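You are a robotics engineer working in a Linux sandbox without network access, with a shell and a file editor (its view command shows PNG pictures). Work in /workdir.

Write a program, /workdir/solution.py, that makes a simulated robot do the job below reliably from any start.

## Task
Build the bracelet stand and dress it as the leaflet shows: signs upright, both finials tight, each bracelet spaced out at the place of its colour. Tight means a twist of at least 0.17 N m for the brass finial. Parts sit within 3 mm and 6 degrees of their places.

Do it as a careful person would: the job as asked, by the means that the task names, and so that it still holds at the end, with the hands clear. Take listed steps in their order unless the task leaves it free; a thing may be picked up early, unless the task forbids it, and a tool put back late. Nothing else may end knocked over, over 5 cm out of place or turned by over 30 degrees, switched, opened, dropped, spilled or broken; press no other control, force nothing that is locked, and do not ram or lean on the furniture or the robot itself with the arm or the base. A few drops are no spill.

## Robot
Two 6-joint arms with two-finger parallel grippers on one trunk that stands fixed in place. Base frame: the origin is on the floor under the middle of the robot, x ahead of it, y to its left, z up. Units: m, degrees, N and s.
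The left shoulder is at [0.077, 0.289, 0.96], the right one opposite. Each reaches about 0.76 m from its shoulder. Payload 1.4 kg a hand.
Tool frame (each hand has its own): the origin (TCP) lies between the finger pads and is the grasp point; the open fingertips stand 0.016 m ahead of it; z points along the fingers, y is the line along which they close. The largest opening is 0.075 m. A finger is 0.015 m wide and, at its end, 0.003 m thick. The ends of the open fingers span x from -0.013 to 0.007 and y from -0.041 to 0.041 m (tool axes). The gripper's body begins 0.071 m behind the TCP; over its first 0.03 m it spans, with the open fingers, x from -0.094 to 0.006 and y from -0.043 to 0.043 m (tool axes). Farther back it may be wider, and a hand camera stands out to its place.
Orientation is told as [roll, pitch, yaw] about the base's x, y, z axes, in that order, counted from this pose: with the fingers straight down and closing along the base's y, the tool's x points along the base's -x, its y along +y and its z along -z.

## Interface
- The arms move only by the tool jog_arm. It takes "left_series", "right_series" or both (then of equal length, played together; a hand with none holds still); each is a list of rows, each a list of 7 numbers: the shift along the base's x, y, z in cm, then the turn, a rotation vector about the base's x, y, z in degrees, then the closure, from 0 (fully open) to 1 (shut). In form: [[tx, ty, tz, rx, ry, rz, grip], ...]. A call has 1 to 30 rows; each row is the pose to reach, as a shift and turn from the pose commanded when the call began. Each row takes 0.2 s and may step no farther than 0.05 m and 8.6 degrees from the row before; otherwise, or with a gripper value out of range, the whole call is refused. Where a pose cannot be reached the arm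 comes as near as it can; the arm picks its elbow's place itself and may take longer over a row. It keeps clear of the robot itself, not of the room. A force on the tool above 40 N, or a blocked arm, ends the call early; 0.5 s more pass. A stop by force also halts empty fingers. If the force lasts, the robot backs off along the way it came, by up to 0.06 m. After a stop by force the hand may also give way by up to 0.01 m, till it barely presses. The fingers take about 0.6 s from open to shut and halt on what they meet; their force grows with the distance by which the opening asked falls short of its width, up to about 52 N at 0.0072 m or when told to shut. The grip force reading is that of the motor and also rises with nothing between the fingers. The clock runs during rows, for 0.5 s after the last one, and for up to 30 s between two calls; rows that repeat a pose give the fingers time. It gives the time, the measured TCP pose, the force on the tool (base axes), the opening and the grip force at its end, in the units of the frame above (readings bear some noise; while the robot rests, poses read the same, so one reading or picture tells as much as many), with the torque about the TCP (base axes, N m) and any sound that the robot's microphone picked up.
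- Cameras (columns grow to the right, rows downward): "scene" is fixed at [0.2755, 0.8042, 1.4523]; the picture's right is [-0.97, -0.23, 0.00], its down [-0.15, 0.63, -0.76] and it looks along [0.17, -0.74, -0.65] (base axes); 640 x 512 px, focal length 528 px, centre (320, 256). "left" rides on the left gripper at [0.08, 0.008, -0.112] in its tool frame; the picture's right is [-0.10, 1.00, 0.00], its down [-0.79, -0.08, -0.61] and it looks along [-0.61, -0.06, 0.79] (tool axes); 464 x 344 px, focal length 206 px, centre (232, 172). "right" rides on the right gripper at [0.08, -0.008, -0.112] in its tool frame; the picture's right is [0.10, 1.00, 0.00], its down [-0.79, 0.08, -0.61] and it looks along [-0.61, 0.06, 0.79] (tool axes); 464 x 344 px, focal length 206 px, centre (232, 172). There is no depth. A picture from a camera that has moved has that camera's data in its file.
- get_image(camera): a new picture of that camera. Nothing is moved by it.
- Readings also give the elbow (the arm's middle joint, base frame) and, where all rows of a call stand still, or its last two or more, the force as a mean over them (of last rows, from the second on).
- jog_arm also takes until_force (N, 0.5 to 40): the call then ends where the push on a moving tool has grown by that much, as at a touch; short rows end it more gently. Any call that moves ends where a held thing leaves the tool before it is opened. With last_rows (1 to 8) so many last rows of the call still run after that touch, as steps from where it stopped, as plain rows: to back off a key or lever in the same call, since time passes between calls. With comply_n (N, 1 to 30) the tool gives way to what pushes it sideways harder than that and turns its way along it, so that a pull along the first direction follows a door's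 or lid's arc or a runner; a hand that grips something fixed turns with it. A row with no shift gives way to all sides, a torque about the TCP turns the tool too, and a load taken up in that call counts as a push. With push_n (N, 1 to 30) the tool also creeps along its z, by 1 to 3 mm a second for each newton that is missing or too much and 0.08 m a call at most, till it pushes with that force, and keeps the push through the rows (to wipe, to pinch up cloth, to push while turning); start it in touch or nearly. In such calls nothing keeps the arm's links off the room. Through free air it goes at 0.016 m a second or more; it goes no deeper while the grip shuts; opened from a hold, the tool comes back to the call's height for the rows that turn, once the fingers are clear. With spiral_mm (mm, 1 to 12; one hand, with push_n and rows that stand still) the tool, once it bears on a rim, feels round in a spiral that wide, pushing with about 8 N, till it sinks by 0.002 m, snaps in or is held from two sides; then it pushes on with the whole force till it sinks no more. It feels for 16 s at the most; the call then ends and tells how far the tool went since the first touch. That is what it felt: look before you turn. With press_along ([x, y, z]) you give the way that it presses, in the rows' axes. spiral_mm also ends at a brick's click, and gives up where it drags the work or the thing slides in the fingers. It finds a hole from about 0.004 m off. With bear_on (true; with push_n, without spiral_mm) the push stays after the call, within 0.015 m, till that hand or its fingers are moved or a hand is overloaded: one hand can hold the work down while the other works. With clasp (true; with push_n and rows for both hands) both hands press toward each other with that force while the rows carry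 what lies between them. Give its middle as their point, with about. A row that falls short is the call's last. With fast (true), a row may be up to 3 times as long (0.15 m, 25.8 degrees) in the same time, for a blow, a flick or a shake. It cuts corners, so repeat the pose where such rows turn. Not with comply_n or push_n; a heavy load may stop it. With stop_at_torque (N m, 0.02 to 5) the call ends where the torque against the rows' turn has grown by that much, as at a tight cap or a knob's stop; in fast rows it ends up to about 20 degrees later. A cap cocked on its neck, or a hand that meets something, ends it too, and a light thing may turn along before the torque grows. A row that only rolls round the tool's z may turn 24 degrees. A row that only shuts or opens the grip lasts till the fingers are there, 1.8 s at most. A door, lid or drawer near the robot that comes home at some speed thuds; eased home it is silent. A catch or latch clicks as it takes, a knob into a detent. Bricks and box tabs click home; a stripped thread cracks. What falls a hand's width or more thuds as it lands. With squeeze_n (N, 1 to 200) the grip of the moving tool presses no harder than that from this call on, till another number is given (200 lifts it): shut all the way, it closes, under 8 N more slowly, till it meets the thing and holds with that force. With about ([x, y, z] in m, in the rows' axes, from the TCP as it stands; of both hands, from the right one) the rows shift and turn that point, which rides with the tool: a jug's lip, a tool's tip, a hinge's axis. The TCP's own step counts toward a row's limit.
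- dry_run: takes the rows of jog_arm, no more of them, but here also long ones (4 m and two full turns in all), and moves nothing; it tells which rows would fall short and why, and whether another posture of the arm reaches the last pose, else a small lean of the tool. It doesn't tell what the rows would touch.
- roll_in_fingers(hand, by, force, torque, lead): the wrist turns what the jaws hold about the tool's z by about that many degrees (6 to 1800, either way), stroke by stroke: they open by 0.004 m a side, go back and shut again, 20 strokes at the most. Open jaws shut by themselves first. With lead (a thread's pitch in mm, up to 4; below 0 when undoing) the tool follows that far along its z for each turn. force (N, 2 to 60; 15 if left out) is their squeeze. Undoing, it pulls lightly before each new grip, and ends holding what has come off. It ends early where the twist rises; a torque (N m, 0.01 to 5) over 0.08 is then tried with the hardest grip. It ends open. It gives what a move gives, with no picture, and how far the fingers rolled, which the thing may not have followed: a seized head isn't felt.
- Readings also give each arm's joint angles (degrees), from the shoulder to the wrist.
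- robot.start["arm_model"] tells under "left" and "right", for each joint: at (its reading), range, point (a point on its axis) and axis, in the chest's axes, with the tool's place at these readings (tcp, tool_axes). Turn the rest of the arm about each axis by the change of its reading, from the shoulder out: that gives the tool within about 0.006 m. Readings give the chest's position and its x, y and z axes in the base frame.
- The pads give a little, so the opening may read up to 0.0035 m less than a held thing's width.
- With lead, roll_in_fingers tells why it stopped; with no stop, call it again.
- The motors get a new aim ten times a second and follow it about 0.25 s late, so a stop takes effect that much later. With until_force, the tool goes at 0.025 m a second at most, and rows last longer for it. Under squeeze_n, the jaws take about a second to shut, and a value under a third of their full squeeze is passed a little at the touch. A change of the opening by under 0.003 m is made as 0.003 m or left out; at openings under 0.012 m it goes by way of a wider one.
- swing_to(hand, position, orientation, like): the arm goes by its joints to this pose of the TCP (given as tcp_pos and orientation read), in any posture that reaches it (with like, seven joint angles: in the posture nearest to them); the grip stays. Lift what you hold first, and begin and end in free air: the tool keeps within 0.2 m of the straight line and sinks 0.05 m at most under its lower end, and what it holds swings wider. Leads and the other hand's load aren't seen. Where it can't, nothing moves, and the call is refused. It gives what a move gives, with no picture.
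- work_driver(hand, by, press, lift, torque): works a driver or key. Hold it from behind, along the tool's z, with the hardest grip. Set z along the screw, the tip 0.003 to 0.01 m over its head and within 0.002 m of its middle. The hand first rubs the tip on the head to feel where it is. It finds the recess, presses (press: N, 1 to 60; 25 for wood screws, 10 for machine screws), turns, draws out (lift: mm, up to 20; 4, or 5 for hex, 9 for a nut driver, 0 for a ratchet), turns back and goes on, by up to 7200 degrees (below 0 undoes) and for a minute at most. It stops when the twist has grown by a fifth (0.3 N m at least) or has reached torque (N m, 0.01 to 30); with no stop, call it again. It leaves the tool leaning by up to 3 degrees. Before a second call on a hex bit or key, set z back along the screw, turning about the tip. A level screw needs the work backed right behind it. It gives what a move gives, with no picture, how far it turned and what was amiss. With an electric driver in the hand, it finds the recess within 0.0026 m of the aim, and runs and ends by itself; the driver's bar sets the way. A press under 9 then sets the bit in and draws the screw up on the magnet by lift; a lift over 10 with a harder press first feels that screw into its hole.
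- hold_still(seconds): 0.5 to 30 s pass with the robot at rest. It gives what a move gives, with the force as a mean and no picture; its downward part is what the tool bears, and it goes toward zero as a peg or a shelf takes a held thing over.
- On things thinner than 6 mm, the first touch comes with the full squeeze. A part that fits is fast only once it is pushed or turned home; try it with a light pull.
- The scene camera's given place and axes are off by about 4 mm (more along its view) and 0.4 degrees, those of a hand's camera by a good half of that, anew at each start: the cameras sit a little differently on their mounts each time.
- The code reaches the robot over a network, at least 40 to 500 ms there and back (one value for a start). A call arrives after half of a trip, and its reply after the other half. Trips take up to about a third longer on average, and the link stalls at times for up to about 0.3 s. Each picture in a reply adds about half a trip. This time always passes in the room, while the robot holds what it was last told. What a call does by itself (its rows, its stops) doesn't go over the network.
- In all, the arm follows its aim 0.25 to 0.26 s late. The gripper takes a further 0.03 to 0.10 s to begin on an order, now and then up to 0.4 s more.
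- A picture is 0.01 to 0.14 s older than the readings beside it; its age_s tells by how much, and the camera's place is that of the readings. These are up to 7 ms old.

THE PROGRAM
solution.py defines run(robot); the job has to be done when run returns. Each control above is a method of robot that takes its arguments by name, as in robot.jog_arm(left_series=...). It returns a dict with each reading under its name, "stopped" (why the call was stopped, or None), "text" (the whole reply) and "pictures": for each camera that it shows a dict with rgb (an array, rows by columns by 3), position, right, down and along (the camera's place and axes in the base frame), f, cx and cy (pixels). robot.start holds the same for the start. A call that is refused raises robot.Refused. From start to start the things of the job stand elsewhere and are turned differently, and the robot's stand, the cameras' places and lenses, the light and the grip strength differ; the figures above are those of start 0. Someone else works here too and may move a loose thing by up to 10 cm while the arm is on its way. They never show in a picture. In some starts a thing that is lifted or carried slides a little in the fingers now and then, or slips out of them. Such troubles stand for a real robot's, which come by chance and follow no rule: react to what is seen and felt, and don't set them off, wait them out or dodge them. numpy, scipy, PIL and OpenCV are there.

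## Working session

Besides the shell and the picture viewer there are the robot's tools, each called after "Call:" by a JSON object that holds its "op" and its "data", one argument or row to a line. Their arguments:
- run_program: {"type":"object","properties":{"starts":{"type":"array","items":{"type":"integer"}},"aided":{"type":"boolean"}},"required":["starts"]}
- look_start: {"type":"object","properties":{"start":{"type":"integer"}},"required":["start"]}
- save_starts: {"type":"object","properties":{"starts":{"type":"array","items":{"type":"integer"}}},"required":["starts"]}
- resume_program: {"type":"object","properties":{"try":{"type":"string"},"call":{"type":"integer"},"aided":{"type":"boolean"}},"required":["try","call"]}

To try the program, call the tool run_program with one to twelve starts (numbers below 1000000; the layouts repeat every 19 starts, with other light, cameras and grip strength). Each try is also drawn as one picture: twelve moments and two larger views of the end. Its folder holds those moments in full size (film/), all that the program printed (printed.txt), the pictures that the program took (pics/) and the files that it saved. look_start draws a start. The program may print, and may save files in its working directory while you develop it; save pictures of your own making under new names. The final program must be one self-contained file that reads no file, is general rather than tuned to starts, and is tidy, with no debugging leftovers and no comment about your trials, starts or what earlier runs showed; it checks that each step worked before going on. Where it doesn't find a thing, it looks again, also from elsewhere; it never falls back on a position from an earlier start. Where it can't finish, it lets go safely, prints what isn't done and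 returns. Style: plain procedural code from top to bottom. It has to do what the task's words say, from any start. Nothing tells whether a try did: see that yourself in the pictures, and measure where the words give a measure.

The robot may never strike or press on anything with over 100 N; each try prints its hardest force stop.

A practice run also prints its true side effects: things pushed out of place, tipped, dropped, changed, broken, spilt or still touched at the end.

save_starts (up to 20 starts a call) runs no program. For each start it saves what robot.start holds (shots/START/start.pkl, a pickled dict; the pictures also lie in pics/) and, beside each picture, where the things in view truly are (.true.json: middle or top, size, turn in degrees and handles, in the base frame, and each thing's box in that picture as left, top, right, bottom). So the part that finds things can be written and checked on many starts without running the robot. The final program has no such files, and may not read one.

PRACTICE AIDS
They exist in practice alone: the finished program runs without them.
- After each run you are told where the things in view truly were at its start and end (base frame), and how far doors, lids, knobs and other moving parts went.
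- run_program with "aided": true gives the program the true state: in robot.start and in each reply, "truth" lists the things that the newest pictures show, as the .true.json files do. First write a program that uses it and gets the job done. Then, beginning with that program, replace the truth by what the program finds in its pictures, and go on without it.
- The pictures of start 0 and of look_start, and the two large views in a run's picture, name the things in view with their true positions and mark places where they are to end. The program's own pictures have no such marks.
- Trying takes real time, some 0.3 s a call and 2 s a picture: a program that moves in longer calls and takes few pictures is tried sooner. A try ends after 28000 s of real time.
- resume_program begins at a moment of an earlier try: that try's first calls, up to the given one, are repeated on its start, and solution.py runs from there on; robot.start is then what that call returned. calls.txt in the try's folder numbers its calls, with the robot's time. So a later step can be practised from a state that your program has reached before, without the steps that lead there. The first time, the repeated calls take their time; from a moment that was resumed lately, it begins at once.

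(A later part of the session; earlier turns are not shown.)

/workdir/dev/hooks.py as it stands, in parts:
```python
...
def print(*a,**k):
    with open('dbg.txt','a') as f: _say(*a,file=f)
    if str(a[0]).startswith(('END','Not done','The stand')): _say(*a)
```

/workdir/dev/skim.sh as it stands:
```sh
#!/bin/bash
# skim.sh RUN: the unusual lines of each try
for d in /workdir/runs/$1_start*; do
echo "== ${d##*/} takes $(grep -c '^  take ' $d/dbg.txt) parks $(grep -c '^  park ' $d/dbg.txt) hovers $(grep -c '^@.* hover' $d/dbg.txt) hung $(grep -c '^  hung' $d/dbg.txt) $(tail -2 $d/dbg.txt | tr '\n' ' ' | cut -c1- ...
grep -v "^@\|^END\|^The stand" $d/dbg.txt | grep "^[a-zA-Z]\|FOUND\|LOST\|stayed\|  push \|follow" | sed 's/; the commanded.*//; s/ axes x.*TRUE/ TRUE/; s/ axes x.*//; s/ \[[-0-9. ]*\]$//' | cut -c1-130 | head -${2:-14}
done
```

```bash
cd /workdir/dev; ./skim.sh 068 30 | cut -c1-200; n=$(grep -n "^@.*step bar" ../runs/068_start136/dbg.txt | head -1 | cut -d: -f1); sed -n "$n,\$p" ../runs/068_start136/dbg.txt | cut -c1-190 | grep -v "^  seen\|^  base\|ways" | head -130
```

```text
== 068_start134 takes 32 parks 5 hovers 21 hung 31 The stand is built and dressed. END calls 1215 cpu 197 
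  stayed cream sign [-0.9 0.8 -0.3 0.0 -0.0 -0.7] 0.341
  stayed collar 1 [1.6 0.2 -0.1 0.0 0.0 -2.4] -0.1546
  FOUND collar 1 upright
  stayed white bracelet [0.2 0.2 -0.3 0.0 -0.0 0.0] 0.3586
== 068_start135 takes 24 parks 2 hovers 23 hung 21 The stand is built and dressed. END calls 1049 cpu 181 
base: it isn't where it was
  stayed base [-1.0 0.8 -0.0 -0.1 0.0 0.4] 0.1297
  FOUND base upright
cream sign: the right arm was stopped: ["row 6 (row 6: the arm would meet the robot's body; short by 0.004 m and 1.0 degrees)"]
== 068_start136 takes 11 parks 2 hovers 8 hung 0 Not done: bar, finial, finial, yellow bracelet, teal bracele
  follow bracelet upright [0.388 -0.128 0.776] 3
  follow bracelet upright [0.387 -0.177 0.772] 3
  follow tray upright [0.797 -0.772 0.748] 3
  follow None None [0.304 -0.552 0.760] 3
  follow None None [0.304 -0.604 0.760] 3
  follow None None [0.356 -0.552 0.760] 3
  follow tray upright [0.772 -0.801 0.748] 3
  follow None None [0.304 -0.792 0.760] 3
  follow None None [0.352 -0.640 0.760] 3
  follow None None [0.356 -0.792 0.760] 3
  follow None None [0.352 -0.608 0.760] 3
  follow None None [0.304 -0.740 0.760] 3
  follow None None [0.304 -0.256 0.760] 3
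  follow tray upright [0.752 -0.789 0.748] 3
  follow tray upright [0.812 -0.795 0.747] 3
  follow None None [0.304 -0.792 0.760] 3
  follow None None [0.304 -0.632 0.760] 3
  follow None None [0.348 -0.656 0.760] 3
  follow tray upright [0.708 -0.797 0.748] 3
  follow tray upright [0.784 -0.782 0.748] 3
  follow None None [0.304 -0.792 0.760] 3
  follow None None [0.304 -0.644 0.760] 3
  follow None None [0.352 -0.660 0.760] 3
not found: tray 2
  follow bracelet upright [0.388 -0.128 0.774] 3
  follow tray upright [0.795 -0.765 0.748] 3
  follow tray upright [0.827 -0.792 0.748] 0
  follow None None [0.324 -0.596 0.760] 3
  follow None None [0.340 -0.548 0.760] 3
  follow None None [0.348 -0.640 0.760] 3
== 068_start137 takes 23 parks 3 hovers 23 hung 22 The stand is built and dressed. END calls 999 cpu 152 
cream sign: the right arm was stopped: ["row 6 (row 6: the arm would meet the robot's body; short by 0.004 m and 1.0 degrees)"]
finial: the left arm was stopped: stopped in row 3 (left hand): the held thing left the tool
== 068_start138 takes 24 parks 1 hovers 22 hung 19 The stand is built and dressed. END calls 1025 cpu 182 
  stayed bar 2 [-0.3 0.7 0.0 -0.0 -0.0 -0.3] -0.1607
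  FOUND bar 2 upright
== 068_start139 takes 31 parks 4 hovers 22 hung 32 The stand is built and dressed. END calls 1272 cpu 226 
collar: the left arm was stopped: stopped in row 14 (left hand): the held thing left the tool
  LOST collar 2
  FOUND collar 2 upright
bar: the left arm was stopped: stopped in row 7 (left hand): the held thing left the tool
  LOST bar 2
  FOUND bar 2 upright
bar: the right arm was stopped: stopped in row 6 (right hand): the held thing left the tool
  LOST bar 1
  FOUND bar 1 leaning
== 068_start140 takes 24 parks 4 hovers 26 hung 16 The stand is built and dressed. END calls 1074 cpu 198 
@ 19 step bar call 839 shot 313 cpu 327
  take bar 1 ('left', 4) [0.428 0.277 0.763] tool z [0.174 -0.001 -0.985]
  at [-0.6 -0.6 -1.2 -0.0 0.1 -0.1]
  width 0.0456 0.046
  hold [-0.3 0.2 0.0 -0.0 -0.6 -0.2] 0.6219 0.6079 0.0456
@ 20 hover bar call 851 shot 316 cpu 331
  hold [0.0 -0.0 -0.0 -0.0 -0.0 -0.0] 0.5917 0.5917 0.0456
  mate [1.5 1.4 -0.0 0.1 -0.0 0.2] 0
  catch [1.000 -1.000] [6.1 -6.4 -0.3]
     .. [3.9 -3.6 -2.8] [8.1 8.4 0.1]
     .. [-4.4 4.8 -2.3] [8.1 8.3 0.0]
     .. [-7.4 6.5 -7.3] [7.8 0.6 0.1]
     .. [-2.2 1.8 -10.9] [-0.081 0.250 0.003]
  sunk [-0.4 -0.3 -1.1 0.3 0.5 -0.0]
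  mate [1.0 1.8 -0.3 0.0 0.0 0.0] 0.4324
  CHECK bar 1 [0.584 0.656 0.840] 0.1199 0.6233 0.6233 0.6233
@ 21 step bar call 863 shot 318 cpu 332
  take bar 2 ('right', 8) [0.423 -0.522 0.763] tool z [0.198 -0.740 -0.643]
@ 22 step bar call 869 shot 319 cpu 332
  stayed bar 2 [0.7 -0.5 0.1 0.0 0.0 0.3] -0.1607
     fits leaning 0.02 upright 0.02 leaning 0.02 upright 0.01
  candidate bar 2 0.3 leaning [0.304 -0.576 0.760] -> 0.01545 upright [0.297 -0.588 0.762]
     fits leaning 0.04 leaning -0.02 leaning -0.03 upright -0.04
  candidate bar 2 0.3 leaning [0.352 -0.600 0.760] -> -0.04057 upright [0.330 -0.590 0.761]
     fits leaning 0.02 upright -0.01 leaning -0.01 leaning -0.01
  candidate bar 2 0.3 leaning [0.304 -0.628 0.760] -> -0.0395 lying [0.292 -0.612 0.763]
the bar 2 is nowhere to be seen
Not done: bar, finial, finial, yellow bracelet, teal bracelet, purple bracelet, orange bracelet, white bracelet, red bracelet, blue bracelet, green bracelet
END calls 956 cpu 357
```

```bash
cd /workdir/dev; n=$(grep -n "^@.*step bar" ../runs/068_start136/dbg.txt | head -1 | cut -d: -f1); sed -n "1,${n}p" ../runs/068_start136/dbg.txt | grep -v "follow\|^  seen\|^  base \[\|ways\|^     \.\.\|^  hold\|^  mate" | cut -c1-170 | head -110; cat src/p7_look.py
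```

```text
not found: tray 2
@ 0 step black sign call 559 shot 247 cpu 286
@ 1 face call 559 shot 247 cpu 287
  slide [0.6 0.1 89.9] [0.472 0.060 0.000] {'bar 2': 48, 'tray 2': 5, 'purple bracelet': 33}
  park bar 2 right 4 upright [0.426 -0.525]
  take bar 2 ('right', 4) [0.494 -0.131 0.763] tool z [0.005 0.172 -0.985]
  at [0.4 0.3 0.2 0.1 0.0 0.0]
  width 0.0456 0.046
  down [-2.7 2.9 0.8 0.5 0.8 0.1]
  park purple bracelet right 13 lying [0.576 -0.350]
  take purple bracelet ('right', 13) [0.357 0.060 0.750] tool z [0.147 0.308 -0.940]
  at [0.4 0.7 0.4 -0.0 -0.1 0.1]
  width 0.0666 0.065
  down [0.8 0.9 -0.9 -0.1 -0.1 -0.0]
base: it isn't where it was
  stayed base [0.1 -4.1 0.1 -0.0 0.0 -8.8] 0.1093
     fits upright 0.86
  candidate base 0.8635 upright [0.609 0.087 0.754] -> 0.8619 upright [0.609 0.087 0.755]
  FOUND base upright [0.609 0.087 0.755] axes x [-0.000 1.000 -0.003] z [-0.001 0.003 1.000]
@ 2 face call 616 shot 265 cpu 304
  slide [0.6 0.1 90.0] [0.472 0.060 0.000] {'tray 2': 5}
  at [0.7 -0.4 -1.3 -0.1 -0.1 -0.1] left 0.0275 61 70
  width 0.0273 0.0275
  lag [1.1 1.4 -1.8 -0.1 -0.1 0.4]
  lag [0.5 2.2 -2.1 0.2 0.0 0.2]
  lag [3.2 1.9 -1.2 0.3 -0.4 1.3]
  lag [3.1 0.4 -1.0 0.4 -0.1 1.8]
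  lag [4.5 1.7 -1.1 0.4 -0.2 2.1]
  lag [4.3 0.8 -1.2 0.3 -0.3 1.6]
@ 3 face call 632 shot 267 cpu 305
  slide [0.5 0.1 9.5] [0.472 0.060 0.000] {'tray 2': 5}
  at [-0.5 -0.0 -2.3 -0.3 0.2 -0.0] left 0.0635 9 9
  width 0.0633 0.0635
  lag [1.6 -0.2 -0.4 -0.3 -0.0 -0.7]
  take black sign ('right', 7) [0.653 -0.097 0.773] tool z [0.643 -0.010 -0.766]
  at [-0.5 1.1 -0.4 -0.1 0.2 -0.1]
  width 0.0528 0.054
@ 4 hover black sign call 656 shot 272 cpu 306
  catch [1.000 -1.000] [-2.4 2.2 1.9]
  sunk [0.8 0.7 -1.3 -0.2 -0.1 0.0]
  CHECK black sign [0.412 -0.442 -0.189] 0.2311 0.7889 0.7889 0.7889
@ 5 step red sign call 667 shot 274 cpu 307
  take red sign ('right', 6) [0.573 -0.100 0.773] tool z [0.500 0.008 -0.866]
  at [-1.1 0.8 -0.6 -0.0 -0.2 0.1]
  width 0.0531 0.054
@ 6 hover red sign call 677 shot 277 cpu 308
  catch [1.000 -1.000] [-3.0 1.8 1.7]
  sunk [0.7 0.7 -1.5 -0.2 0.0 0.1]
  CHECK red sign [0.069 -0.431 -0.173] 0.1062 0.6329 0.6329 0.6329
@ 7 step cream sign call 688 shot 279 cpu 308
  take cream sign ('right', 6) [0.612 -0.101 0.773] tool z [0.500 0.006 -0.866]
  at [-0.9 1.3 -1.2 -0.1 0.1 0.2]
  width 0.0528 0.054
@ 8 hover cream sign call 698 shot 282 cpu 309
  catch [-1.000 1.000] [0.5 -3.3 -2.5]
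  sunk [-0.0 0.8 -0.3 -0.1 0.1 0.2]
  CHECK cream sign [0.022 -0.358 0.158] 0.2768 0.6441 0.6441 0.6441
@ 9 step tall post call 709 shot 284 cpu 310
@ 10 face call 709 shot 284 cpu 310
  slide [0.475 0.062 -0.068] [0.408 0.060 0.000] {'tray 2': 0}
  at [0.7 0.3 -2.1 -0.0 0.0 0.1] left 0.0635 15 15
  width 0.0633 0.0635
  lag [3.2 0.0 -0.4 -0.4 -0.2 -0.0]
  lag [2.5 0.0 -0.3 -0.4 -0.3 -0.0]
  take tall post ('left', 6) [0.608 0.405 0.746] tool z [0.499 0.012 -0.867]
  at [0.3 1.0 -0.8 0.1 -0.1 0.3]
  width 0.0192 0.02
@ 11 hover tall post call 736 shot 289 cpu 312
  catch [1.000 1.000] [-5.0 -1.8 0.7]
  sunk [-0.9 0.4 -1.9 -0.2 0.1 0.1]
  CHECK tall post [-0.542 0.196 -0.368] 0.2623 0.582 0.582 0.582
@ 12 step short post call 747 shot 291 cpu 312
  take short post ('left', 6) [0.610 0.345 0.746] tool z [0.499 0.012 -0.867]
  at [0.0 -0.9 -1.0 0.0 -0.0 -0.1]
  width 0.0189 0.02
@ 13 hover short post call 758 shot 294 cpu 314
  catch [1.000 -1.000] [-3.8 2.9 1.4]
  sunk [-0.6 -1.1 -2.1 0.2 0.2 -0.2]
  CHECK short post [-0.056 -0.251 0.228] 89.66 0.5736 0.5736 0.5736
@ 14 step collar call 769 shot 296 cpu 314
  take collar 1 ('left', 10) [0.656 0.271 0.744] tool z [0.649 0.406 -0.643]
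  at [0.3 -1.0 -0.1 0.1 -0.1 0.3]
  width 0.0393 0.04
@ 15 hover collar call 781 shot 299 cpu 316
  catch [1.000 -1.000] [4.3 -7.1 -1.2]
  sunk [0.3 1.4 -1.0 0.2 0.1 0.1]
  CHECK collar 1 [-0.479 0.101 0.044] 89.9 0.5537 0.5537 0.5537
@ 16 step collar call 793 shot 301 cpu 316
  push collar 2 left [0.729 0.610] [-0.040 -0.069 0.000] [0.734 0.424 -0.530]
  pushing [-0.1 -0.8 -0.2 0.1 -0.3 -0.2]
  pushing [1.0 0.7 1.6 0.4 -0.8 -0.1]
  pushing [2.0 5.4 3.7 0.8 -1.7 0.5]
  pushing [-2.0 1.4 -1.7 -0.0 0.2 0.0]
@ 17 step collar call 801 shot 302 cpu 320
     fits caught 0.66 leaning 0.66 leaning 0.66 leaning 0.65
  candidate collar 2 0.653 caught [0.691 0.540 0.745] -> 0.6482 upright [0.692 0.540 0.745]
  FOUND collar 2 upright [0.692 0.540 0.745] axes x [0.971 0.238 -0.001] z [0.001 0.001 1.000]
  take collar 2 ('left', 9) [0.692 0.540 0.745] tool z [0.686 0.168 -0.708]
  at [-0.5 0.4 -1.0 -0.0 0.1 -0.1]
  width 0.039 0.04
@ 18 hover collar call 827 shot 311 cpu 326
  catch [1.000 1.000] [2.4 1.4 -0.3]
  sunk [-1.4 -0.2 -1.8 0.1 0.2 -0.0]
  CHECK collar 2 [0.074 0.835 -0.085] 89.72 0.565 0.565 0.565
@ 19 step bar call 839 shot 313 cpu 327


# ---------------------------------------------------------------- looking round

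# Tool poses of the left hand (mirrored for the right) from which the whole table is seen: x, y, z, heading, tilt, lean.
SURVEY = np.array([(0.25, 0.52, 1.0, 0, 2, 0), (0.25, 0.28, 1.0, 0, 2, 0), (0.25, 0.05, 1.0, 0, 4, 0), (0.42, 0.07, 1.03, 0, 22, 0),
                   (0.42, 0.32, 1.03, 0, 15, 0), (0.42, 0.55, 1.03, 0, 20, 0), (0.56, 0.42, 1.04, -15, 38, 0),
                   (0.52, 0.2, 1.03, -75, 25, -20), (0.4, 0.2, 1.03, -90, 25, -10), (0.3, 0.15, 1.03, -50, 20, 0),
                   (0.36, 0.0, 1.03, 20, 25, 20), (0.3, 0.12, 1.06, 0, 35, 0), (0.45, 0.3, 1.03, 70, 10, 20)])
# For each kind that is searched for: the merit that a find needs, and the names of its things.
STOCK = {"leaflet": (0.1, ["leaflet"]), "bar": (0.4, ["bar 1", "bar 2"]), "tall post": (0.35, ["tall post"]),
         "red sign": (0.4, ["red sign"]), "tray": (0.3, ["tray 1", "tray 2"]), "collar": (0.45, ["collar 1", "collar 2"]),
         "finial": (0.5, ["finial 1", "finial 2"]), "bracelet": (0.42, [f"bracelet {k}" for k in range(8)])}
# Finds that aren't clear enough: their share of the needed merit, the kind, the way it lies and the pose.
LEADS = []
REST_POSE = (0.17, 0.52, 1.05, 55, 10, 0)
OUTLOOKS = np.array([downward(heading, tilt, lean) for heading in range(-135, 136, 15)
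                     for tilt in range(-15, 61, 15) for lean in (-25, 0, 25)])


def posture(hand, x, y, z, heading, tilt, lean):
    s = SIDE[hand]
    return inverse(hand, moved(downward(s * heading, tilt, s * lean), [x, s * y, z]))


def make_way(robot, hand):
    """Send the other arm to its resting place."""
    rest = posture(OTHER[hand], *REST_POSE)
    if np.abs(ARMS[OTHER[hand]]["q"] - rest).max() > 5:
        travel(robot, OTHER[hand], rest)


def approach(robot, hand, opening, T):
    """Bring the empty hand to a pose with its fingers at an opening, which is set where nothing is in their way."""
    make_way(robot, hand)
    rooms = [arm_room(hand, ARMS[hand]["q"], width) for width in np.linspace(ARMS[hand]["width"], opening, 8)]
    if min(rooms) < min(0.012, rooms[0] - 0.002):
        make_way(robot, OTHER[hand])
    grip(robot, hand, opening)
    travel(robot, hand, joints_for(hand, T))


def covers(*without):
    return [(thing["kind"], thing["pose"]) for name, thing in THINGS.items()
            if name not in without and thing["state"] not in ("held", "guessed")]


def look_at(robot, hand, point, distance, earlier=(), without=(), across=(0, 0, 0)):
    """A view of a point from about that far, across a given axis and from another side than the earlier views;
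    None if there is no such place."""
    camera = camera_on(hand)
    sight = put(camera, [[0, -0.35 * distance, 0.94 * distance]])
    tools = moved(OUTLOOKS, point - put(OUTLOOKS, sight)[:, 0])
    q, eyes = joints_for(hand, tools), (tools @ camera)[:, :3, 3]
    sides = unit(eyes - point)
    cost = strain(q) + np.abs(q - ARMS[hand]["q"]).max(1) / 120 + 2 * (sides[:, 2] - 0.85) ** 2 + 12 * (sides @ across) ** 4
    for view in earlier:
        cost = cost + 3 * np.exp(-((sides - unit(view["eye"][:3, 3] - point)) ** 2).sum(1) / 0.25)
    unseen = [name for name, thing in THINGS.items() if name in without or thing["state"] == "guessed"]
    for k in np.argsort(cost)[:min(120, np.isfinite(cost).sum())]:
        ray = np.linspace(eyes[k], point + 0.05 * sides[k], 20)
        if load_room(hand, q[k]) > 0.025 and room_round(ray, 0.0, unseen) > 0.008:
            make_way(robot, hand)
            travel(robot, hand, q[k])
            picture = snap(robot, hand)
            return view_of(picture, eye_of(picture), covers(*without))
    return None


def circle(robot, hand, point, distance, count, without=()):
    """Views of a point from several sides."""
    views = []
    for _ in range(count):
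        views += filter(None, [look_at(robot, hand, point, distance, views, without)])
    return views


def nearer_hand(point):
    return "left" if point[1] > 0 else "right"


def survey(robot, hand, aside):
    """Picture the table from high up with one hand, that far aside from the usual poses, and learn its arm's errors.
    Gives the pictures and the base's pose."""
    make_way(robot, hand)
    grip(robot, hand, FULL_OPEN)
    pictures, postures = [], np.array([posture(hand, *place) for place in SURVEY + aside])
    postures = postures[np.isfinite(strain(postures))]
    for q in postures[::5]:
        travel(robot, hand, q)
        pictures.append(snap(robot, hand))
    fit_mount(hand, pictures)
    grip(robot, hand, 0.0)
    for q in postures[::-1]:
        travel(robot, hand, q)
        pictures.append(snap(robot, hand))
    base = rough_errors(hand, pictures)
    if base is not None:
        pictures += [view["picture"] for view in circle(robot, hand, base[:3, 3], 0.41, 4)]
        base = first_calibration(hand, pictures)
    if base is None:
        raise RuntimeError(f"the {hand} camera didn't show the base clearly")
    return pictures, base


def enter(name, kind, T, views, rest="upright", state="loose"):
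    THINGS[name] = {"kind": kind, "pose": T, "rest": rest, "state": state, "tried": [], "missed": []}
    for view in views:
        cover(view, kind, T)


def missing(kind):
    return [name for name in STOCK[kind][1] if name not in THINGS]


def pockets():
    """The poses in which bracelets stand in the trays."""
    return [THINGS[name]["pose"] @ shift(x=x / 1000, z=0.03) for name in STOCK["tray"][1] if name in THINGS for x in POCKET_X]


def could_be_new(kind, T):
    """Whether a missing thing could be at a pose. Bracelets are laid out apart, and touch a tray only in its pockets."""
    if kind == "bracelet":
        crowded = any(gap(T, thing["pose"])[0] < 0.04 for thing in THINGS.values() if thing["kind"] == kind)
        in_tray = thing_room(kind, T, ["table", *set(THINGS) - set(STOCK["tray"][1])]) < -0.005
        if crowded or in_tray and all(gap(T, P)[0] > 0.012 for P in pockets()):
            return False
    return is_vacant(kind, T)


def accept(kind, found, views, extra=0.0):
    """Enter the clearest of these finds as things that were missing, and keep the doubtful ones as leads.
    Tells whether any was entered."""
    before, needed = missing(kind), STOCK[kind][0]
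    for merit, rest, T in sorted(found, key=lambda entry: -entry[0]):
        if missing(kind) and merit > needed / 2 and could_be_new(kind, T):
            if merit >= needed + extra:
                enter(missing(kind)[0], kind, T, views, rest)
            else:
                LEADS.append((merit / needed, kind, rest, T))
    return missing(kind) != before


def polish(kind, first, views):
    """Search once more about a find, with more views and mostly along its length. Gives the better of the two finds."""
    size, (_, rest, T) = 1000 * np.ptp(SHAPES[kind]["edges"][:, :2], axis=0), first
    spread, near = np.r_[3 + size ** 2 / 2500, 0, 0, 0, min(500 / size.max(), 15)], best_views(views, T, 16)
    for part in (1, 1, 0.4, 0.15):
        poses = scatter(T, part * spread, 250, pose(rot([0, 0, yaw_of(T)]), T[:3, 3]))
        T = poses[np.argmax(sum(likeness(kind, poses, near, 60)))]
    T, merit = settle_on(kind, T, best_views(views, T), [1.5, 1.5, 0.5, 0, 0, 1])
    return max(first, (merit, rest, T), key=lambda entry: entry[0] + sum(likeness(kind, entry[2][None], near))[0] / 2)


def gather(kind, views):
    if missing(kind):
        found = sorted(find(kind, views, ["upright"]), key=lambda entry: -entry[0])
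        accept(kind, [polish(kind, entry, views) for entry in found[:2 * len(missing(kind)) + 1]], views)


def gather_bracelets(views):
    """Bracelets lie or stand on the table, or stand in the pockets of the trays."""
    if missing("bracelet"):
        accept("bracelet", find("bracelet", views, ["upright", "lying"], 12), views, 0.1)
    gather("tray", views)
    while missing("bracelet") and (poses := pockets()):
        found = try_poses("bracelet", "upright", np.array(poses), np.zeros(len(poses)), views, len(poses))
        if not accept("bracelet", found, views, -0.1):
            break


def gather_signs(views):
    """The red sign is the easiest to see; the others stand in the rack's other slots."""
    gather("red sign", views)
    if "red sign" in THINGS and "rack" not in THINGS:
        red = THINGS["red sign"]["pose"]
        red = THINGS["red sign"]["pose"] = red @ spin(z=180 * (red[0, 0] < 0))
        slots = [red @ shift(x=0.04 * k) for k in range(-2, 3)]
        fits = {kind: [settle_on(kind, T, best_views(views, T), [1.5, 1.5, 0.5, 0, 0, 1]) for T in slots]
                for kind in ("cream sign", "black sign")}
        orders = [(i, j) for i in range(5) for j in range(5) if len({i, j, 2}) == 3 and np.ptp([i, j, 2]) == 2]
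        i, j = max(orders, key=lambda order: fits["cream sign"][order[0]][1] + fits["black sign"][order[1]][1])
        enter("cream sign", "cream sign", fits["cream sign"][i][0], views)
        enter("black sign", "black sign", fits["black sign"][j][0], views)
        enter("rack", "rack", slots[(i + j + 2) // 3] @ shift(z=-0.022), views, state="fixed")


def gather_posts(views):
    """The tall post is the easier to see; the short one stands next to it in the holder."""
    gather("tall post", views)
    if "tall post" in THINGS and "holder" not in THINGS:
        tall = THINGS["tall post"]["pose"]
        poses = np.array([tall @ spin(z=yaw) @ shift(y=0.06) for yaw in range(0, 360, 3)])
        T = poses[np.argmax(sum(likeness("short post", poses, best_views(views, tall @ shift(z=0.06), 12))))]
        THINGS["tall post"]["pose"] = T @ shift(y=-0.06)
        enter("short post", "short post", T, views)
        enter("holder", "holder", T @ shift(y=-0.03, z=0.009), views, state="fixed")


def gather_tall(views):
    gather("leaflet", views)
    gather_posts(views)
    gather("bar", views)
    if "leaflet" in THINGS and "holder" in THINGS:
        THINGS["unknown"]["kind"] = "low clutter"


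def gather_all(views):
    gather_tall(views)
    gather_signs(views)
    gather_bracelets(views)
    gather("collar", views)
    gather("finial", views)
    for kind, rest in (("bracelet", "lying"), ("finial", "upright"), ("collar", "upright"), ("bracelet", "upright")):
        if missing(kind):
            spots = odd_spots(views)[:60 // len(yaws_for(kind, rest)) + 6]
            accept(kind, [entry for spot in spots for entry in search(kind, views, [rest], spot, 0.045)], views, 0.05)
    gather("tray", views)


def follow_up(robot, views, kinds, visited, leniency):
    """Look from near by at the best leads, and then at the places where something unknown lies."""
    leads = [(middle_of(kind, T), kind, rest) for _, kind, rest, T in sorted(LEADS, key=lambda entry: -entry[0]) if could_be_new(kind, T)]
    for places in (leads, [(spot, None, None) for spot in odd_spots(views)]):
        limit = len(visited) + 3
        for spot, kind, rest in places:
            fresh = all(np.linalg.norm(spot - other) > 0.03 for other in visited)
            if fresh and len(visited) < limit and any(map(missing, [kind] if kind else kinds)):
                visited.append(spot)
                near = circle(robot, nearer_hand(spot), spot, 0.24, 3) or circle(robot, nearer_hand(spot), spot, 0.4, 3)
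                views += near
                dbg("follow", kind, rest, spot, len(near))
                if kind and near:
                    accept(kind, search(kind, views, [rest], spot, 0.03), views, -leniency)


def take_stock(robot, views, gatherer, kinds):
    """Gather things of these kinds from the views, and take more views as long as any is missing."""
    visited = []
    for leniency in (0, 0, 0, 0.06, 0.12):
        LEADS.clear()
        gatherer(views)
        if not any(map(missing, kinds)):
            return
        follow_up(robot, views, kinds, [] if leniency else visited, leniency)
    gatherer(views)
    if unseen := [name for kind in kinds for name in missing(kind)]:
        raise RuntimeError("not found: " + ", ".join(unseen))


def start_afresh(pictures, base):
    """Forget all but the table and the base. Gives the pictures' views."""
    for name in list(THINGS)[1:]:
        del THINGS[name]
    THINGS["unknown"] = {"kind": "high clutter", "pose": shift(z=TABLE_Z), "state": "guessed"}
    views = [view_of(picture, eye_of(picture), covers()) for picture in pictures]
    if views:
        find_table(chart(views, (0.1, -0.8), (1.0, 0.8)))
        enter("base", "base", base, views)
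    return views


def name_bracelets(views):
    """Give each bracelet the name of its colour."""
    rings = [THINGS.pop(name) for name in STOCK["bracelet"][1]]
    shares = [hues_of(ring["pose"], views) for ring in rings]
    for k, colour in zip(*linear_sum_assignment([list(share.values()) for share in shares], maximize=True)):
        THINGS[list(shares[k])[colour] + " bracelet"] = rings[k]


def agreed(base):
    if base is None:
        raise RuntimeError("the pictures don't agree on where the base is")
    return base


def look_round(robot, aside):
    """Learn the arms' errors and where everything is: first from high up, then from nearer."""
    start_afresh([], None)
    (left, seen_left), (right, seen_right) = survey(robot, "left", aside), survey(robot, "right", aside)
    base = blend(seen_left, seen_right, [0.5])[0]
    for hand, seen in zip(SIDE, (seen_left, seen_right)):
        ARMS[hand]["errors"][1, :2] += 1000 * (base - seen)[:2, 3]
    base = agreed(calibrate(left + right, base, (("base", 7), ("base", 4))))
    views = start_afresh(left + right, base)
    take_stock(robot, views, gather_tall, ["leaflet", "bar", "tall post"])
    for hand in ("right", "left"):
        spots = [[TABLE[0, 0] + x, SIDE[hand] * y, TABLE_Z] for x, y in ((0.1, 0.2), (0.1, 0.33), (0.1, 0.46), (0.36, 0.45), (0.42, 0.27))]
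        views += circle(robot, hand, base[:3, 3], 0.23, 6, ["base"]) + [look_at(robot, hand, np.array(spot), 0.27) for spot in spots]
    pictures = [view["picture"] for view in views if view]
    views = start_afresh(pictures, agreed(calibrate(pictures, base)))
    take_stock(robot, views, gather_all, STOCK)
    del THINGS["unknown"]
    name_bracelets(views)
    for thing in THINGS.values():
        if thing["kind"] in HANDLING:
            set_down(thing)


def get_bearings(robot):
    """Look round, and again from other places if that doesn't show everything."""
    for aside in np.array([[0, 0, 0, 0, 0, 0], [-0.015, -0.03, 0, -8, 2, 5], [-0.01, 0.03, 0.01, 8, 0, -5]]):
        try:
            return look_round(robot, aside)
        except mishaps(robot) as trouble:
            print(trouble)
        for hand in SIDE:
            make_way(robot, hand)
    raise LookupError("the things on the table can't be made out")
```

View /workdir/runs/068_start136/film.png

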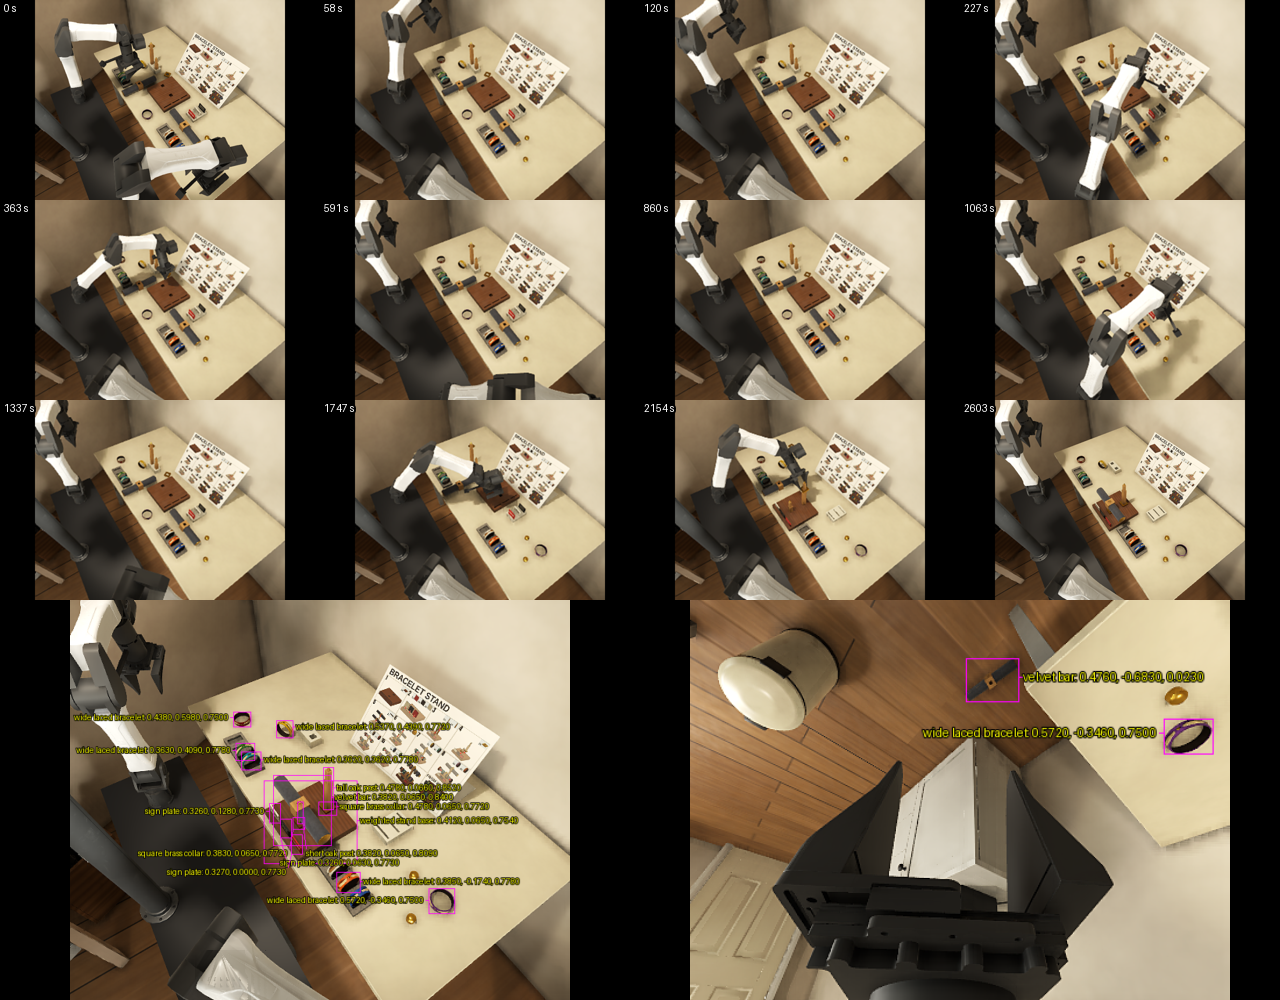

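```bash
cd /workdir/dev; grep -n "TABLE\b" src/*.py | cut -c1-170; sed -n 1,471p src/p3_vision.py | awk '/^def chart/,/^def search/' | head -220; cat rp6.py
```

```text
src/p3_vision.py:25:COLOUR_TABLE, DYE_TABLE = colour_tables()
src/p3_vision.py:155:            sums[0, some] += near * (weight * COLOUR_TABLE[picture["bins"][place], skin[:, 6].astype(int)]).sum(1)
src/p3_vision.py:228:TABLE = np.array([[0.1, -0.8], [1.0, 0.8]])
src/p3_vision.py:232:    return ((points[..., :2] >= TABLE[0] + margin) & (points[..., :2] <= TABLE[1] - margin)).all(-1)
src/p3_vision.py:250:            total[seen] += weight[:, None] * COLOUR_TABLE[view["picture"]["bins"][place[seen]]]
src/p3_vision.py:401:    grid, found = chart(views, TABLE[0] - 0.05, TABLE[1]), []
src/p3_vision.py:405:            x, y = [np.arange(low + 0.05, high, 0.1) for low, high in TABLE.T]
src/p3_vision.py:447:        dyes.append(DYE_TABLE[view["picture"]["bins"][place[seen]]])
src/p3_vision.py:458:    TABLE[:] = [[near, across.min(initial=-0.5)], [near + 0.65, across.max(initial=0.5)]]
src/p3_vision.py:463:    grid = chart(views, TABLE[0] + 0.008, TABLE[1] - 0.02)
src/p7_look.py:288:        spots = [[TABLE[0, 0] + x, SIDE[hand] * y, TABLE_Z] for x, y in ((0.1, 0.2), (0.1, 0.33), (0.1, 0.46), (0.36, 0.45), (0.42, 0.27))]
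src/p8_plan.py:139:    x, y = np.meshgrid(np.arange(TABLE[0, 0] + 0.03, 0.62, 0.025), np.arange(-0.6, 0.61, 0.025))
src/pa_base.py:38:    return [np.array([max(x, TABLE[0, 0] + 0.112), y, 0]) for x in np.linspace(*stretch, 6) for y in np.linspace(-0.06, 0.06, 13)]
def chart(views, low, high):
    """A grid over part of the table, for which the views' verdicts on each material are gathered height by height."""
    return {"views": views, "low": np.array(low), "size": np.ceil((np.array(high) - low) / CELL).astype(int), "layers": {}}


def layer(grid, level):
    if level not in grid["layers"]:
        x, y = np.meshgrid(*[grid["low"][k] + CELL * np.arange(grid["size"][k]) for k in (0, 1)], indexing="ij")
        points = np.stack([x.ravel(), y.ravel(), np.full(x.size, TABLE_Z + 2 * CELL * level)], -1)
        total, weights = np.zeros((x.size, len(MATERIAL)), np.float32), np.full(x.size, 1, np.float32)
        for view in grid["views"]:
            X = put(inv(view["eye"]), points)
            seen, place = in_sight(view["picture"], X, project(view["picture"], X))
            seen = np.nonzero(seen & (view["depth"][place] > X[:, 2] - 0.01))[0]
            weight = (np.maximum((X[seen] ** 2).sum(1), 0.09) ** -1.5).astype(np.float32) / 3
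            total[seen] += weight[:, None] * COLOUR_TABLE[view["picture"]["bins"][place[seen]]]
            weights[seen] += weight
        grid["layers"][level] = (total / weights[:, None]).T.reshape(-1, *x.shape).copy()
    return grid["layers"][level]


def yaws_for(kind, rest):
    period = RESTS[kind][rest][1]
    return spaced(period / 2, np.clip(0.35 / SHAPES[kind]["radius"], 5, 15))


def hunches(kind, rest, grid, count):
    """The poses on the grid, lying in one way, whose colours fit best."""
    resting, skin = RESTS[kind][rest][0], SHAPES[kind]["skin"]
    best, best_yaw = np.full(grid["size"], -1.0), np.zeros(grid["size"])
    for yaw in yaws_for(kind, rest):
        T = spin(z=yaw) @ resting
        shown = skin[skin[:, 3:6] @ T[:3, :3].T @ [-0.5, 0, 0.85] > 0.2][:48]
        score = np.zeros(grid["size"], np.float32)
        for (x, y, z), material in zip(put(T, shown[:, :3]) / CELL, shown[:, 6].astype(int)):
            score += np.roll(layer(grid, round(z / 2))[material], (-round(x), -round(y)), (0, 1)) / len(shown)
        best_yaw[score > best], best = yaw, np.maximum(best, score)
    cells = np.argwhere((best >= cv2.dilate(best, np.ones((3, 3)))) & (best > -0.3))
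    cells = cells[np.argsort(-best[tuple(cells.T)])]
    cells = cells[on_table(grid["low"] + CELL * cells, 0.0)][:count]
    places = np.c_[grid["low"] + CELL * cells, np.full(len(cells), TABLE_Z)]
    return pose(rot(best_yaw[tuple(cells.T)][:, None] * AXES[2]), places) @ resting


def scatter(T, spread, count, axes=None):
    """Poses strewn about a pose by the spread (3 mm, 3 degrees) in the given axes; the first is the pose itself."""
    steps = np.random.default_rng(1).normal(size=(count, 6)) * spread * (np.arange(count) > 0)[:, None]
    axes = pose(p=T[:3, 3]) if axes is None else axes
    return axes @ nudge(steps) @ inv(axes) @ T


def best_views(views, T, count=5):
    """The views that show a place from nearest and with least in the way."""
    merits = []
    for view in views:
        X = put(inv(view["eye"]), T[:3, 3] + CORNERS * 0.02)
        seen, place = in_sight(view["picture"], X, project(view["picture"], X))
        merits.append((seen & (view["depth"][place] > X[:, 2] - 0.03)).mean() / np.linalg.norm(X[0]) ** 2)
    return [views[k] for k in np.argsort(merits)[::-1][:count] if merits[k] > 0]


def settle_on(kind, T, views, spread):
    """Search about a pose, then fit the edges. Gives the pose and its merit."""
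    for part in (1, 0.4):
        poses = scatter(T, part * np.array(spread), 120)
        T = poses[np.argmax(sum(likeness(kind, poses, views, 60)))]
    T, found, _, _ = refine(kind, T, views, np.maximum(spread, 0.3), 3)
    colour, edge = likeness(kind, T[None], views, 200)
    return T, float(found + colour[0] + 2 * edge[0]) / 4


def closeness(kind, T, views):
    """How closely clear edges and the right colours lie where a thing at this pose would show them (up to 1).
    Edges that run across the picture count as much as those that run up it."""
    marks, counts = np.zeros(2), np.ones(2)
    for view in views:
        if found := trace(view, kind, T, 2):
            miss = ((found["pixels"] - project(view["picture"], put(inv(view["eye"]) @ T, found["points"]))) * found["normal"]).sum(1)
            shares = found["outline"][:, None] * found["normal"] ** 2
            marks, counts = marks + (np.sqrt(found["weight"]) * np.exp(-(miss / 0.7) ** 2)) @ shares, counts + shares.sum(0)
    return float(0.75 * (marks / counts).mean() + 0.25 * likeness(kind, T[None], views, 200)[0][0])


def track(kind, start, views, spread, axes=None, trust=0.08):
    """Fit a thing that is seen from near by: where it should be, unless a pose about there fits clearly better."""
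    poses = scatter(start, spread, 400, axes)
    guesses = [start, start, *poses[np.argsort(-sum(likeness(kind, poses, views, 60)))[:3]]]
    fits = [refine(kind, start, views, spread, reach, axes, guess)[0] for guess, reach in zip(guesses, (3, 8, 5, 5, 5))]
    merits = np.array([closeness(kind, T, views) for T in fits])
    best = np.argmax(merits + [trust, 0, 0, 0, 0])
    return fits[best], merits[best]


def carrier_of(thing):
    """The base for a part that is fitted, the tray for a bracelet that stands in one, else None."""
    if thing["state"] == "placed":
        return "base"
    trays = [name for name in STOCK["tray"][1] if name in THINGS and thing["kind"] == "bracelet" and thing["rest"] == "upright"]
    return next((name for name in trays if (np.abs(inv(THINGS[name]["pose"]) @ thing["pose"])[:2, 3] < [0.1, 0.03]).all()), None)


def riders(name):
    """The parts that go along when a thing is moved."""
    return [other for other, thing in THINGS.items() if carrier_of(thing) == name]


def is_vacant(kind, poses, hollow=()):
    """Whether a thing could be at each pose, given those that are known; it may reach into those named as hollow."""
    mates = [other for group in SHARES_ROOM if kind in group for other in group - {kind}]
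    skip = [name for name, thing in THINGS.items() if thing["kind"] in mates or thing["state"] in ("held", "guessed")] + riders(kind)
    others = [thing for name, thing in THINGS.items() if name not in skip]
    apart = np.linalg.norm(poses[..., None, :3, 3] - [other["pose"][:3, 3] for other in others], axis=-1)
    least = [0.1 if kind == other["kind"] == "tray" else min(0.02, SHAPES[kind]["radius"]) for other in others]
    return (thing_room(kind, poses, ["table", *skip, *hollow]) > -0.005) & (apart > least).all(-1)


def try_poses(kind, rest, poses, scores, views, tries):
    """Fit the most promising of these poses. Gives (merit, rest, pose) for each."""
    radius, found, taken = SHAPES[kind]["radius"], [], []
    slack, turn = max(4, 40 * radius), np.clip(0.25 / radius, 2.5, 10)
    spread = [slack, slack, 2 if rest == "upright" and kind not in ("tray", "base", "finial", "collar") else 0, 0, 0, turn]
    poses = poses[np.argsort(-scores)[:200]]
    for T in poses[is_vacant(kind, poses)]:
        if len(taken) < tries and all(gap(T, other)[0] > 0.0045 * slack for other in taken):
            taken.append(T)
            T, merit = settle_on(kind, T, best_views(views, T), spread)
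            found.append((merit, rest, T))
    return found


def set_down(thing):
    """Put a thing at the height at which it rests; a bracelet stands higher in a tray than on the table."""
    T, height = thing["pose"], RESTS[thing["kind"]][thing["rest"]][0][2, 3]
    if (thing["kind"], thing["rest"]) == ("bracelet", "upright"):
        height = 0.038 if carrier_of(thing) else 0.0325
    thing["pose"] = moved(T, (TABLE_Z + height - T[2, 3]) * AXES[2])


def floor_at(places):
    """The height of what a thing would lie on at each place."""
    heights = np.full(len(places), TABLE_Z)
    for thing in THINGS.values():
        if thing["kind"] in ("base", "tray", "rack", "holder") and thing["state"] != "guessed":
            half = SHAPES[thing["kind"]]["solids"][1][0]
            over = (np.abs(put(inv(thing["pose"]), places)[:, :2]) < half[:2]).all(1)
            heights[over] = (thing["pose"] @ SHAPES[thing["kind"]]["middle"])[2, 3] + half[2]
    return heights


def scan(kind, rest, views, centre, reach):
    """Every pose near one place in which a thing lies in one way, also on top of other things, and how well each fits."""
    steps, resting = spaced(reach, max(0.005, 0.06 * SHAPES[kind]["radius"])), RESTS[kind][rest][0]
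    places = np.array([[centre[0] + x, centre[1] + y, TABLE_Z] for x in steps for y in steps if np.hypot(x, y) <= reach])
    places = np.unique(np.vstack([places, np.c_[places[:, :2], floor_at(places)]]), axis=0)
    resting = moved(resting, middle_of(kind, resting) * [-1, -1, 0])
    poses = np.vstack([moved(spin(z=yaw) @ resting, places) for yaw in yaws_for(kind, rest)])
    return poses, sum(likeness(kind, poses, best_views(views, pose(p=centre), 4), 30))


def search(kind, views, rests, centre, reach):
exec(open('/workdir/dev/lib.py').read())
_accept=accept
def accept(kind,found,views,extra=0.):
    before=set(THINGS); r=_accept(kind,found,views,extra)
    ms=[[m for m,_,T in found if T is THINGS[n]['pose']][0] for n in sorted(set(THINGS)-before)]
    rest=[m for m,_,T in found if could_be_new(kind,T)]
    if ms: O.append('%s %.2f/%.2f'%(kind[:4],min(ms),max(rest,default=0)))
    return r
for a in sys.argv[1:]:
    n,s=map(int,a.split(':')); L=run_log(n,s); cnt=62; st=L['marks'][0][2]
    for h in SIDE: ARMS[h].update(st['arms'][h])
    P=[]
    for p in L['shots'][:cnt]:
        p=dict(p,rgb=cv2.imread(p['file'])[...,::-1].copy()); h=p['cam']; P.append(develop(p,h,ARMS[h]['mount'],p['w'],p['way'])); balance(P[-1],eye_of(P[-1]),ARMS[h]['cast'])
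    O=[]; t0=time.process_time(); V=start_afresh(P,st['things']['base']['pose']); gather_all(V); o=[]
    for n,t in THINGS.items():
        if n in('trunk','base','unknown'): continue
        e=min(np.linalg.norm((t['pose']-w['pose'])[:2,3])*1000 for w in st['things'].values() if w['kind']==t['kind'])
        if e>(25 if n=='leaflet' else 3): o.append('%s %.0fmm'%(n,e))
    print(a,'%.0fs'%(time.process_time()-t0),' '.join(O),'|',o,[n for k in STOCK for n in missing(k)],flush=True)
```

```bash
cd /workdir/dev; export OMP_NUM_THREADS=1 OPENBLAS_NUM_THREADS=1; python - <<'E'
import pickle,glob,numpy as np
rows=[]
for d in glob.glob('/workdir/runs/06[0-8]_start*'):
    try: L=pickle.load(open(d+'/log.pkl','rb'))
    except: continue
    if L['marks']: s=int(d.split('start')[1]); rows.append((s%19,s,np.round(np.array(L['marks'][0][2]['table']).ravel(),3)))
for r in sorted(rows,key=lambda r:r[:2]):
    if r[1]>=100: print(r[0],r[1],r[2])
E
```

```text
0 114 [ 0.292 -0.7    0.942  0.596]
0 133 [ 0.292 -0.7    0.942  0.596]
1 115 [ 0.196 -0.652  0.846  0.648]
1 134 [ 0.196 -0.652  0.846  0.648]
2 116 [ 0.188 -0.648  0.838  0.648]
2 135 [ 0.188 -0.648  0.838  0.644]
3 117 [ 0.292 -0.504  0.942  0.792]
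3 136 [ 0.296 -0.8    0.946  0.796]
4 118 [ 0.188 -0.6    0.838  0.7  ]
4 137 [ 0.188 -0.596  0.838  0.696]
5 100 [ 0.192 -0.604  0.842  0.692]
5 119 [ 0.192 -0.6    0.842  0.692]
5 138 [ 0.188 -0.6    0.838  0.696]
6 101 [ 0.252 -0.544  0.902  0.748]
6 120 [ 0.252 -0.548  0.902  0.748]
6 139 [ 0.252 -0.544  0.902  0.748]
7 102 [ 0.196 -0.656  0.846  0.636]
7 121 [ 0.196 -0.656  0.846  0.64 ]
7 140 [ 0.192 -0.656  0.842  0.64 ]
8 103 [ 0.244 -0.596  0.894  0.688]
8 122 [ 0.248 -0.596  0.898  0.7  ]
8 122 [ 0.244 -0.596  0.894  0.696]
9 104 [ 0.156 -0.644  0.806  0.648]
9 123 [ 0.152 -0.644  0.802  0.652]
10 105 [ 0.248 -0.704  0.898  0.588]
10 124 [ 0.248 -0.704  0.898  0.5  ]
11 106 [ 0.232 -0.548  0.882  0.752]
11 125 [ 0.232 -0.544  0.882  0.748]
12 107 [ 0.292 -0.548  0.942  0.748]
12 126 [ 0.292 -0.552  0.942  0.748]
13 108 [ 0.24  -0.548  0.89   0.748]
13 127 [ 0.24  -0.8    0.89   0.744]
14 109 [ 0.184 -0.648  0.834  0.5  ]
14 128 [ 0.184 -0.648  0.834  0.652]
15 110 [ 0.196 -0.6    0.846  0.696]
15 129 [ 0.196 -0.6    0.846  0.688]
16 111 [ 0.232 -0.556  0.882  0.74 ]
16 130 [ 0.228 -0.556  0.878  0.74 ]
17 112 [ 0.292 -0.6    0.942  0.696]
17 131 [ 0.292 -0.6    0.942  0.696]
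18 113 [ 0.248 -0.596  0.898  0.7  ]
18 132 [ 0.248 -0.596  0.898  0.7  ]
```

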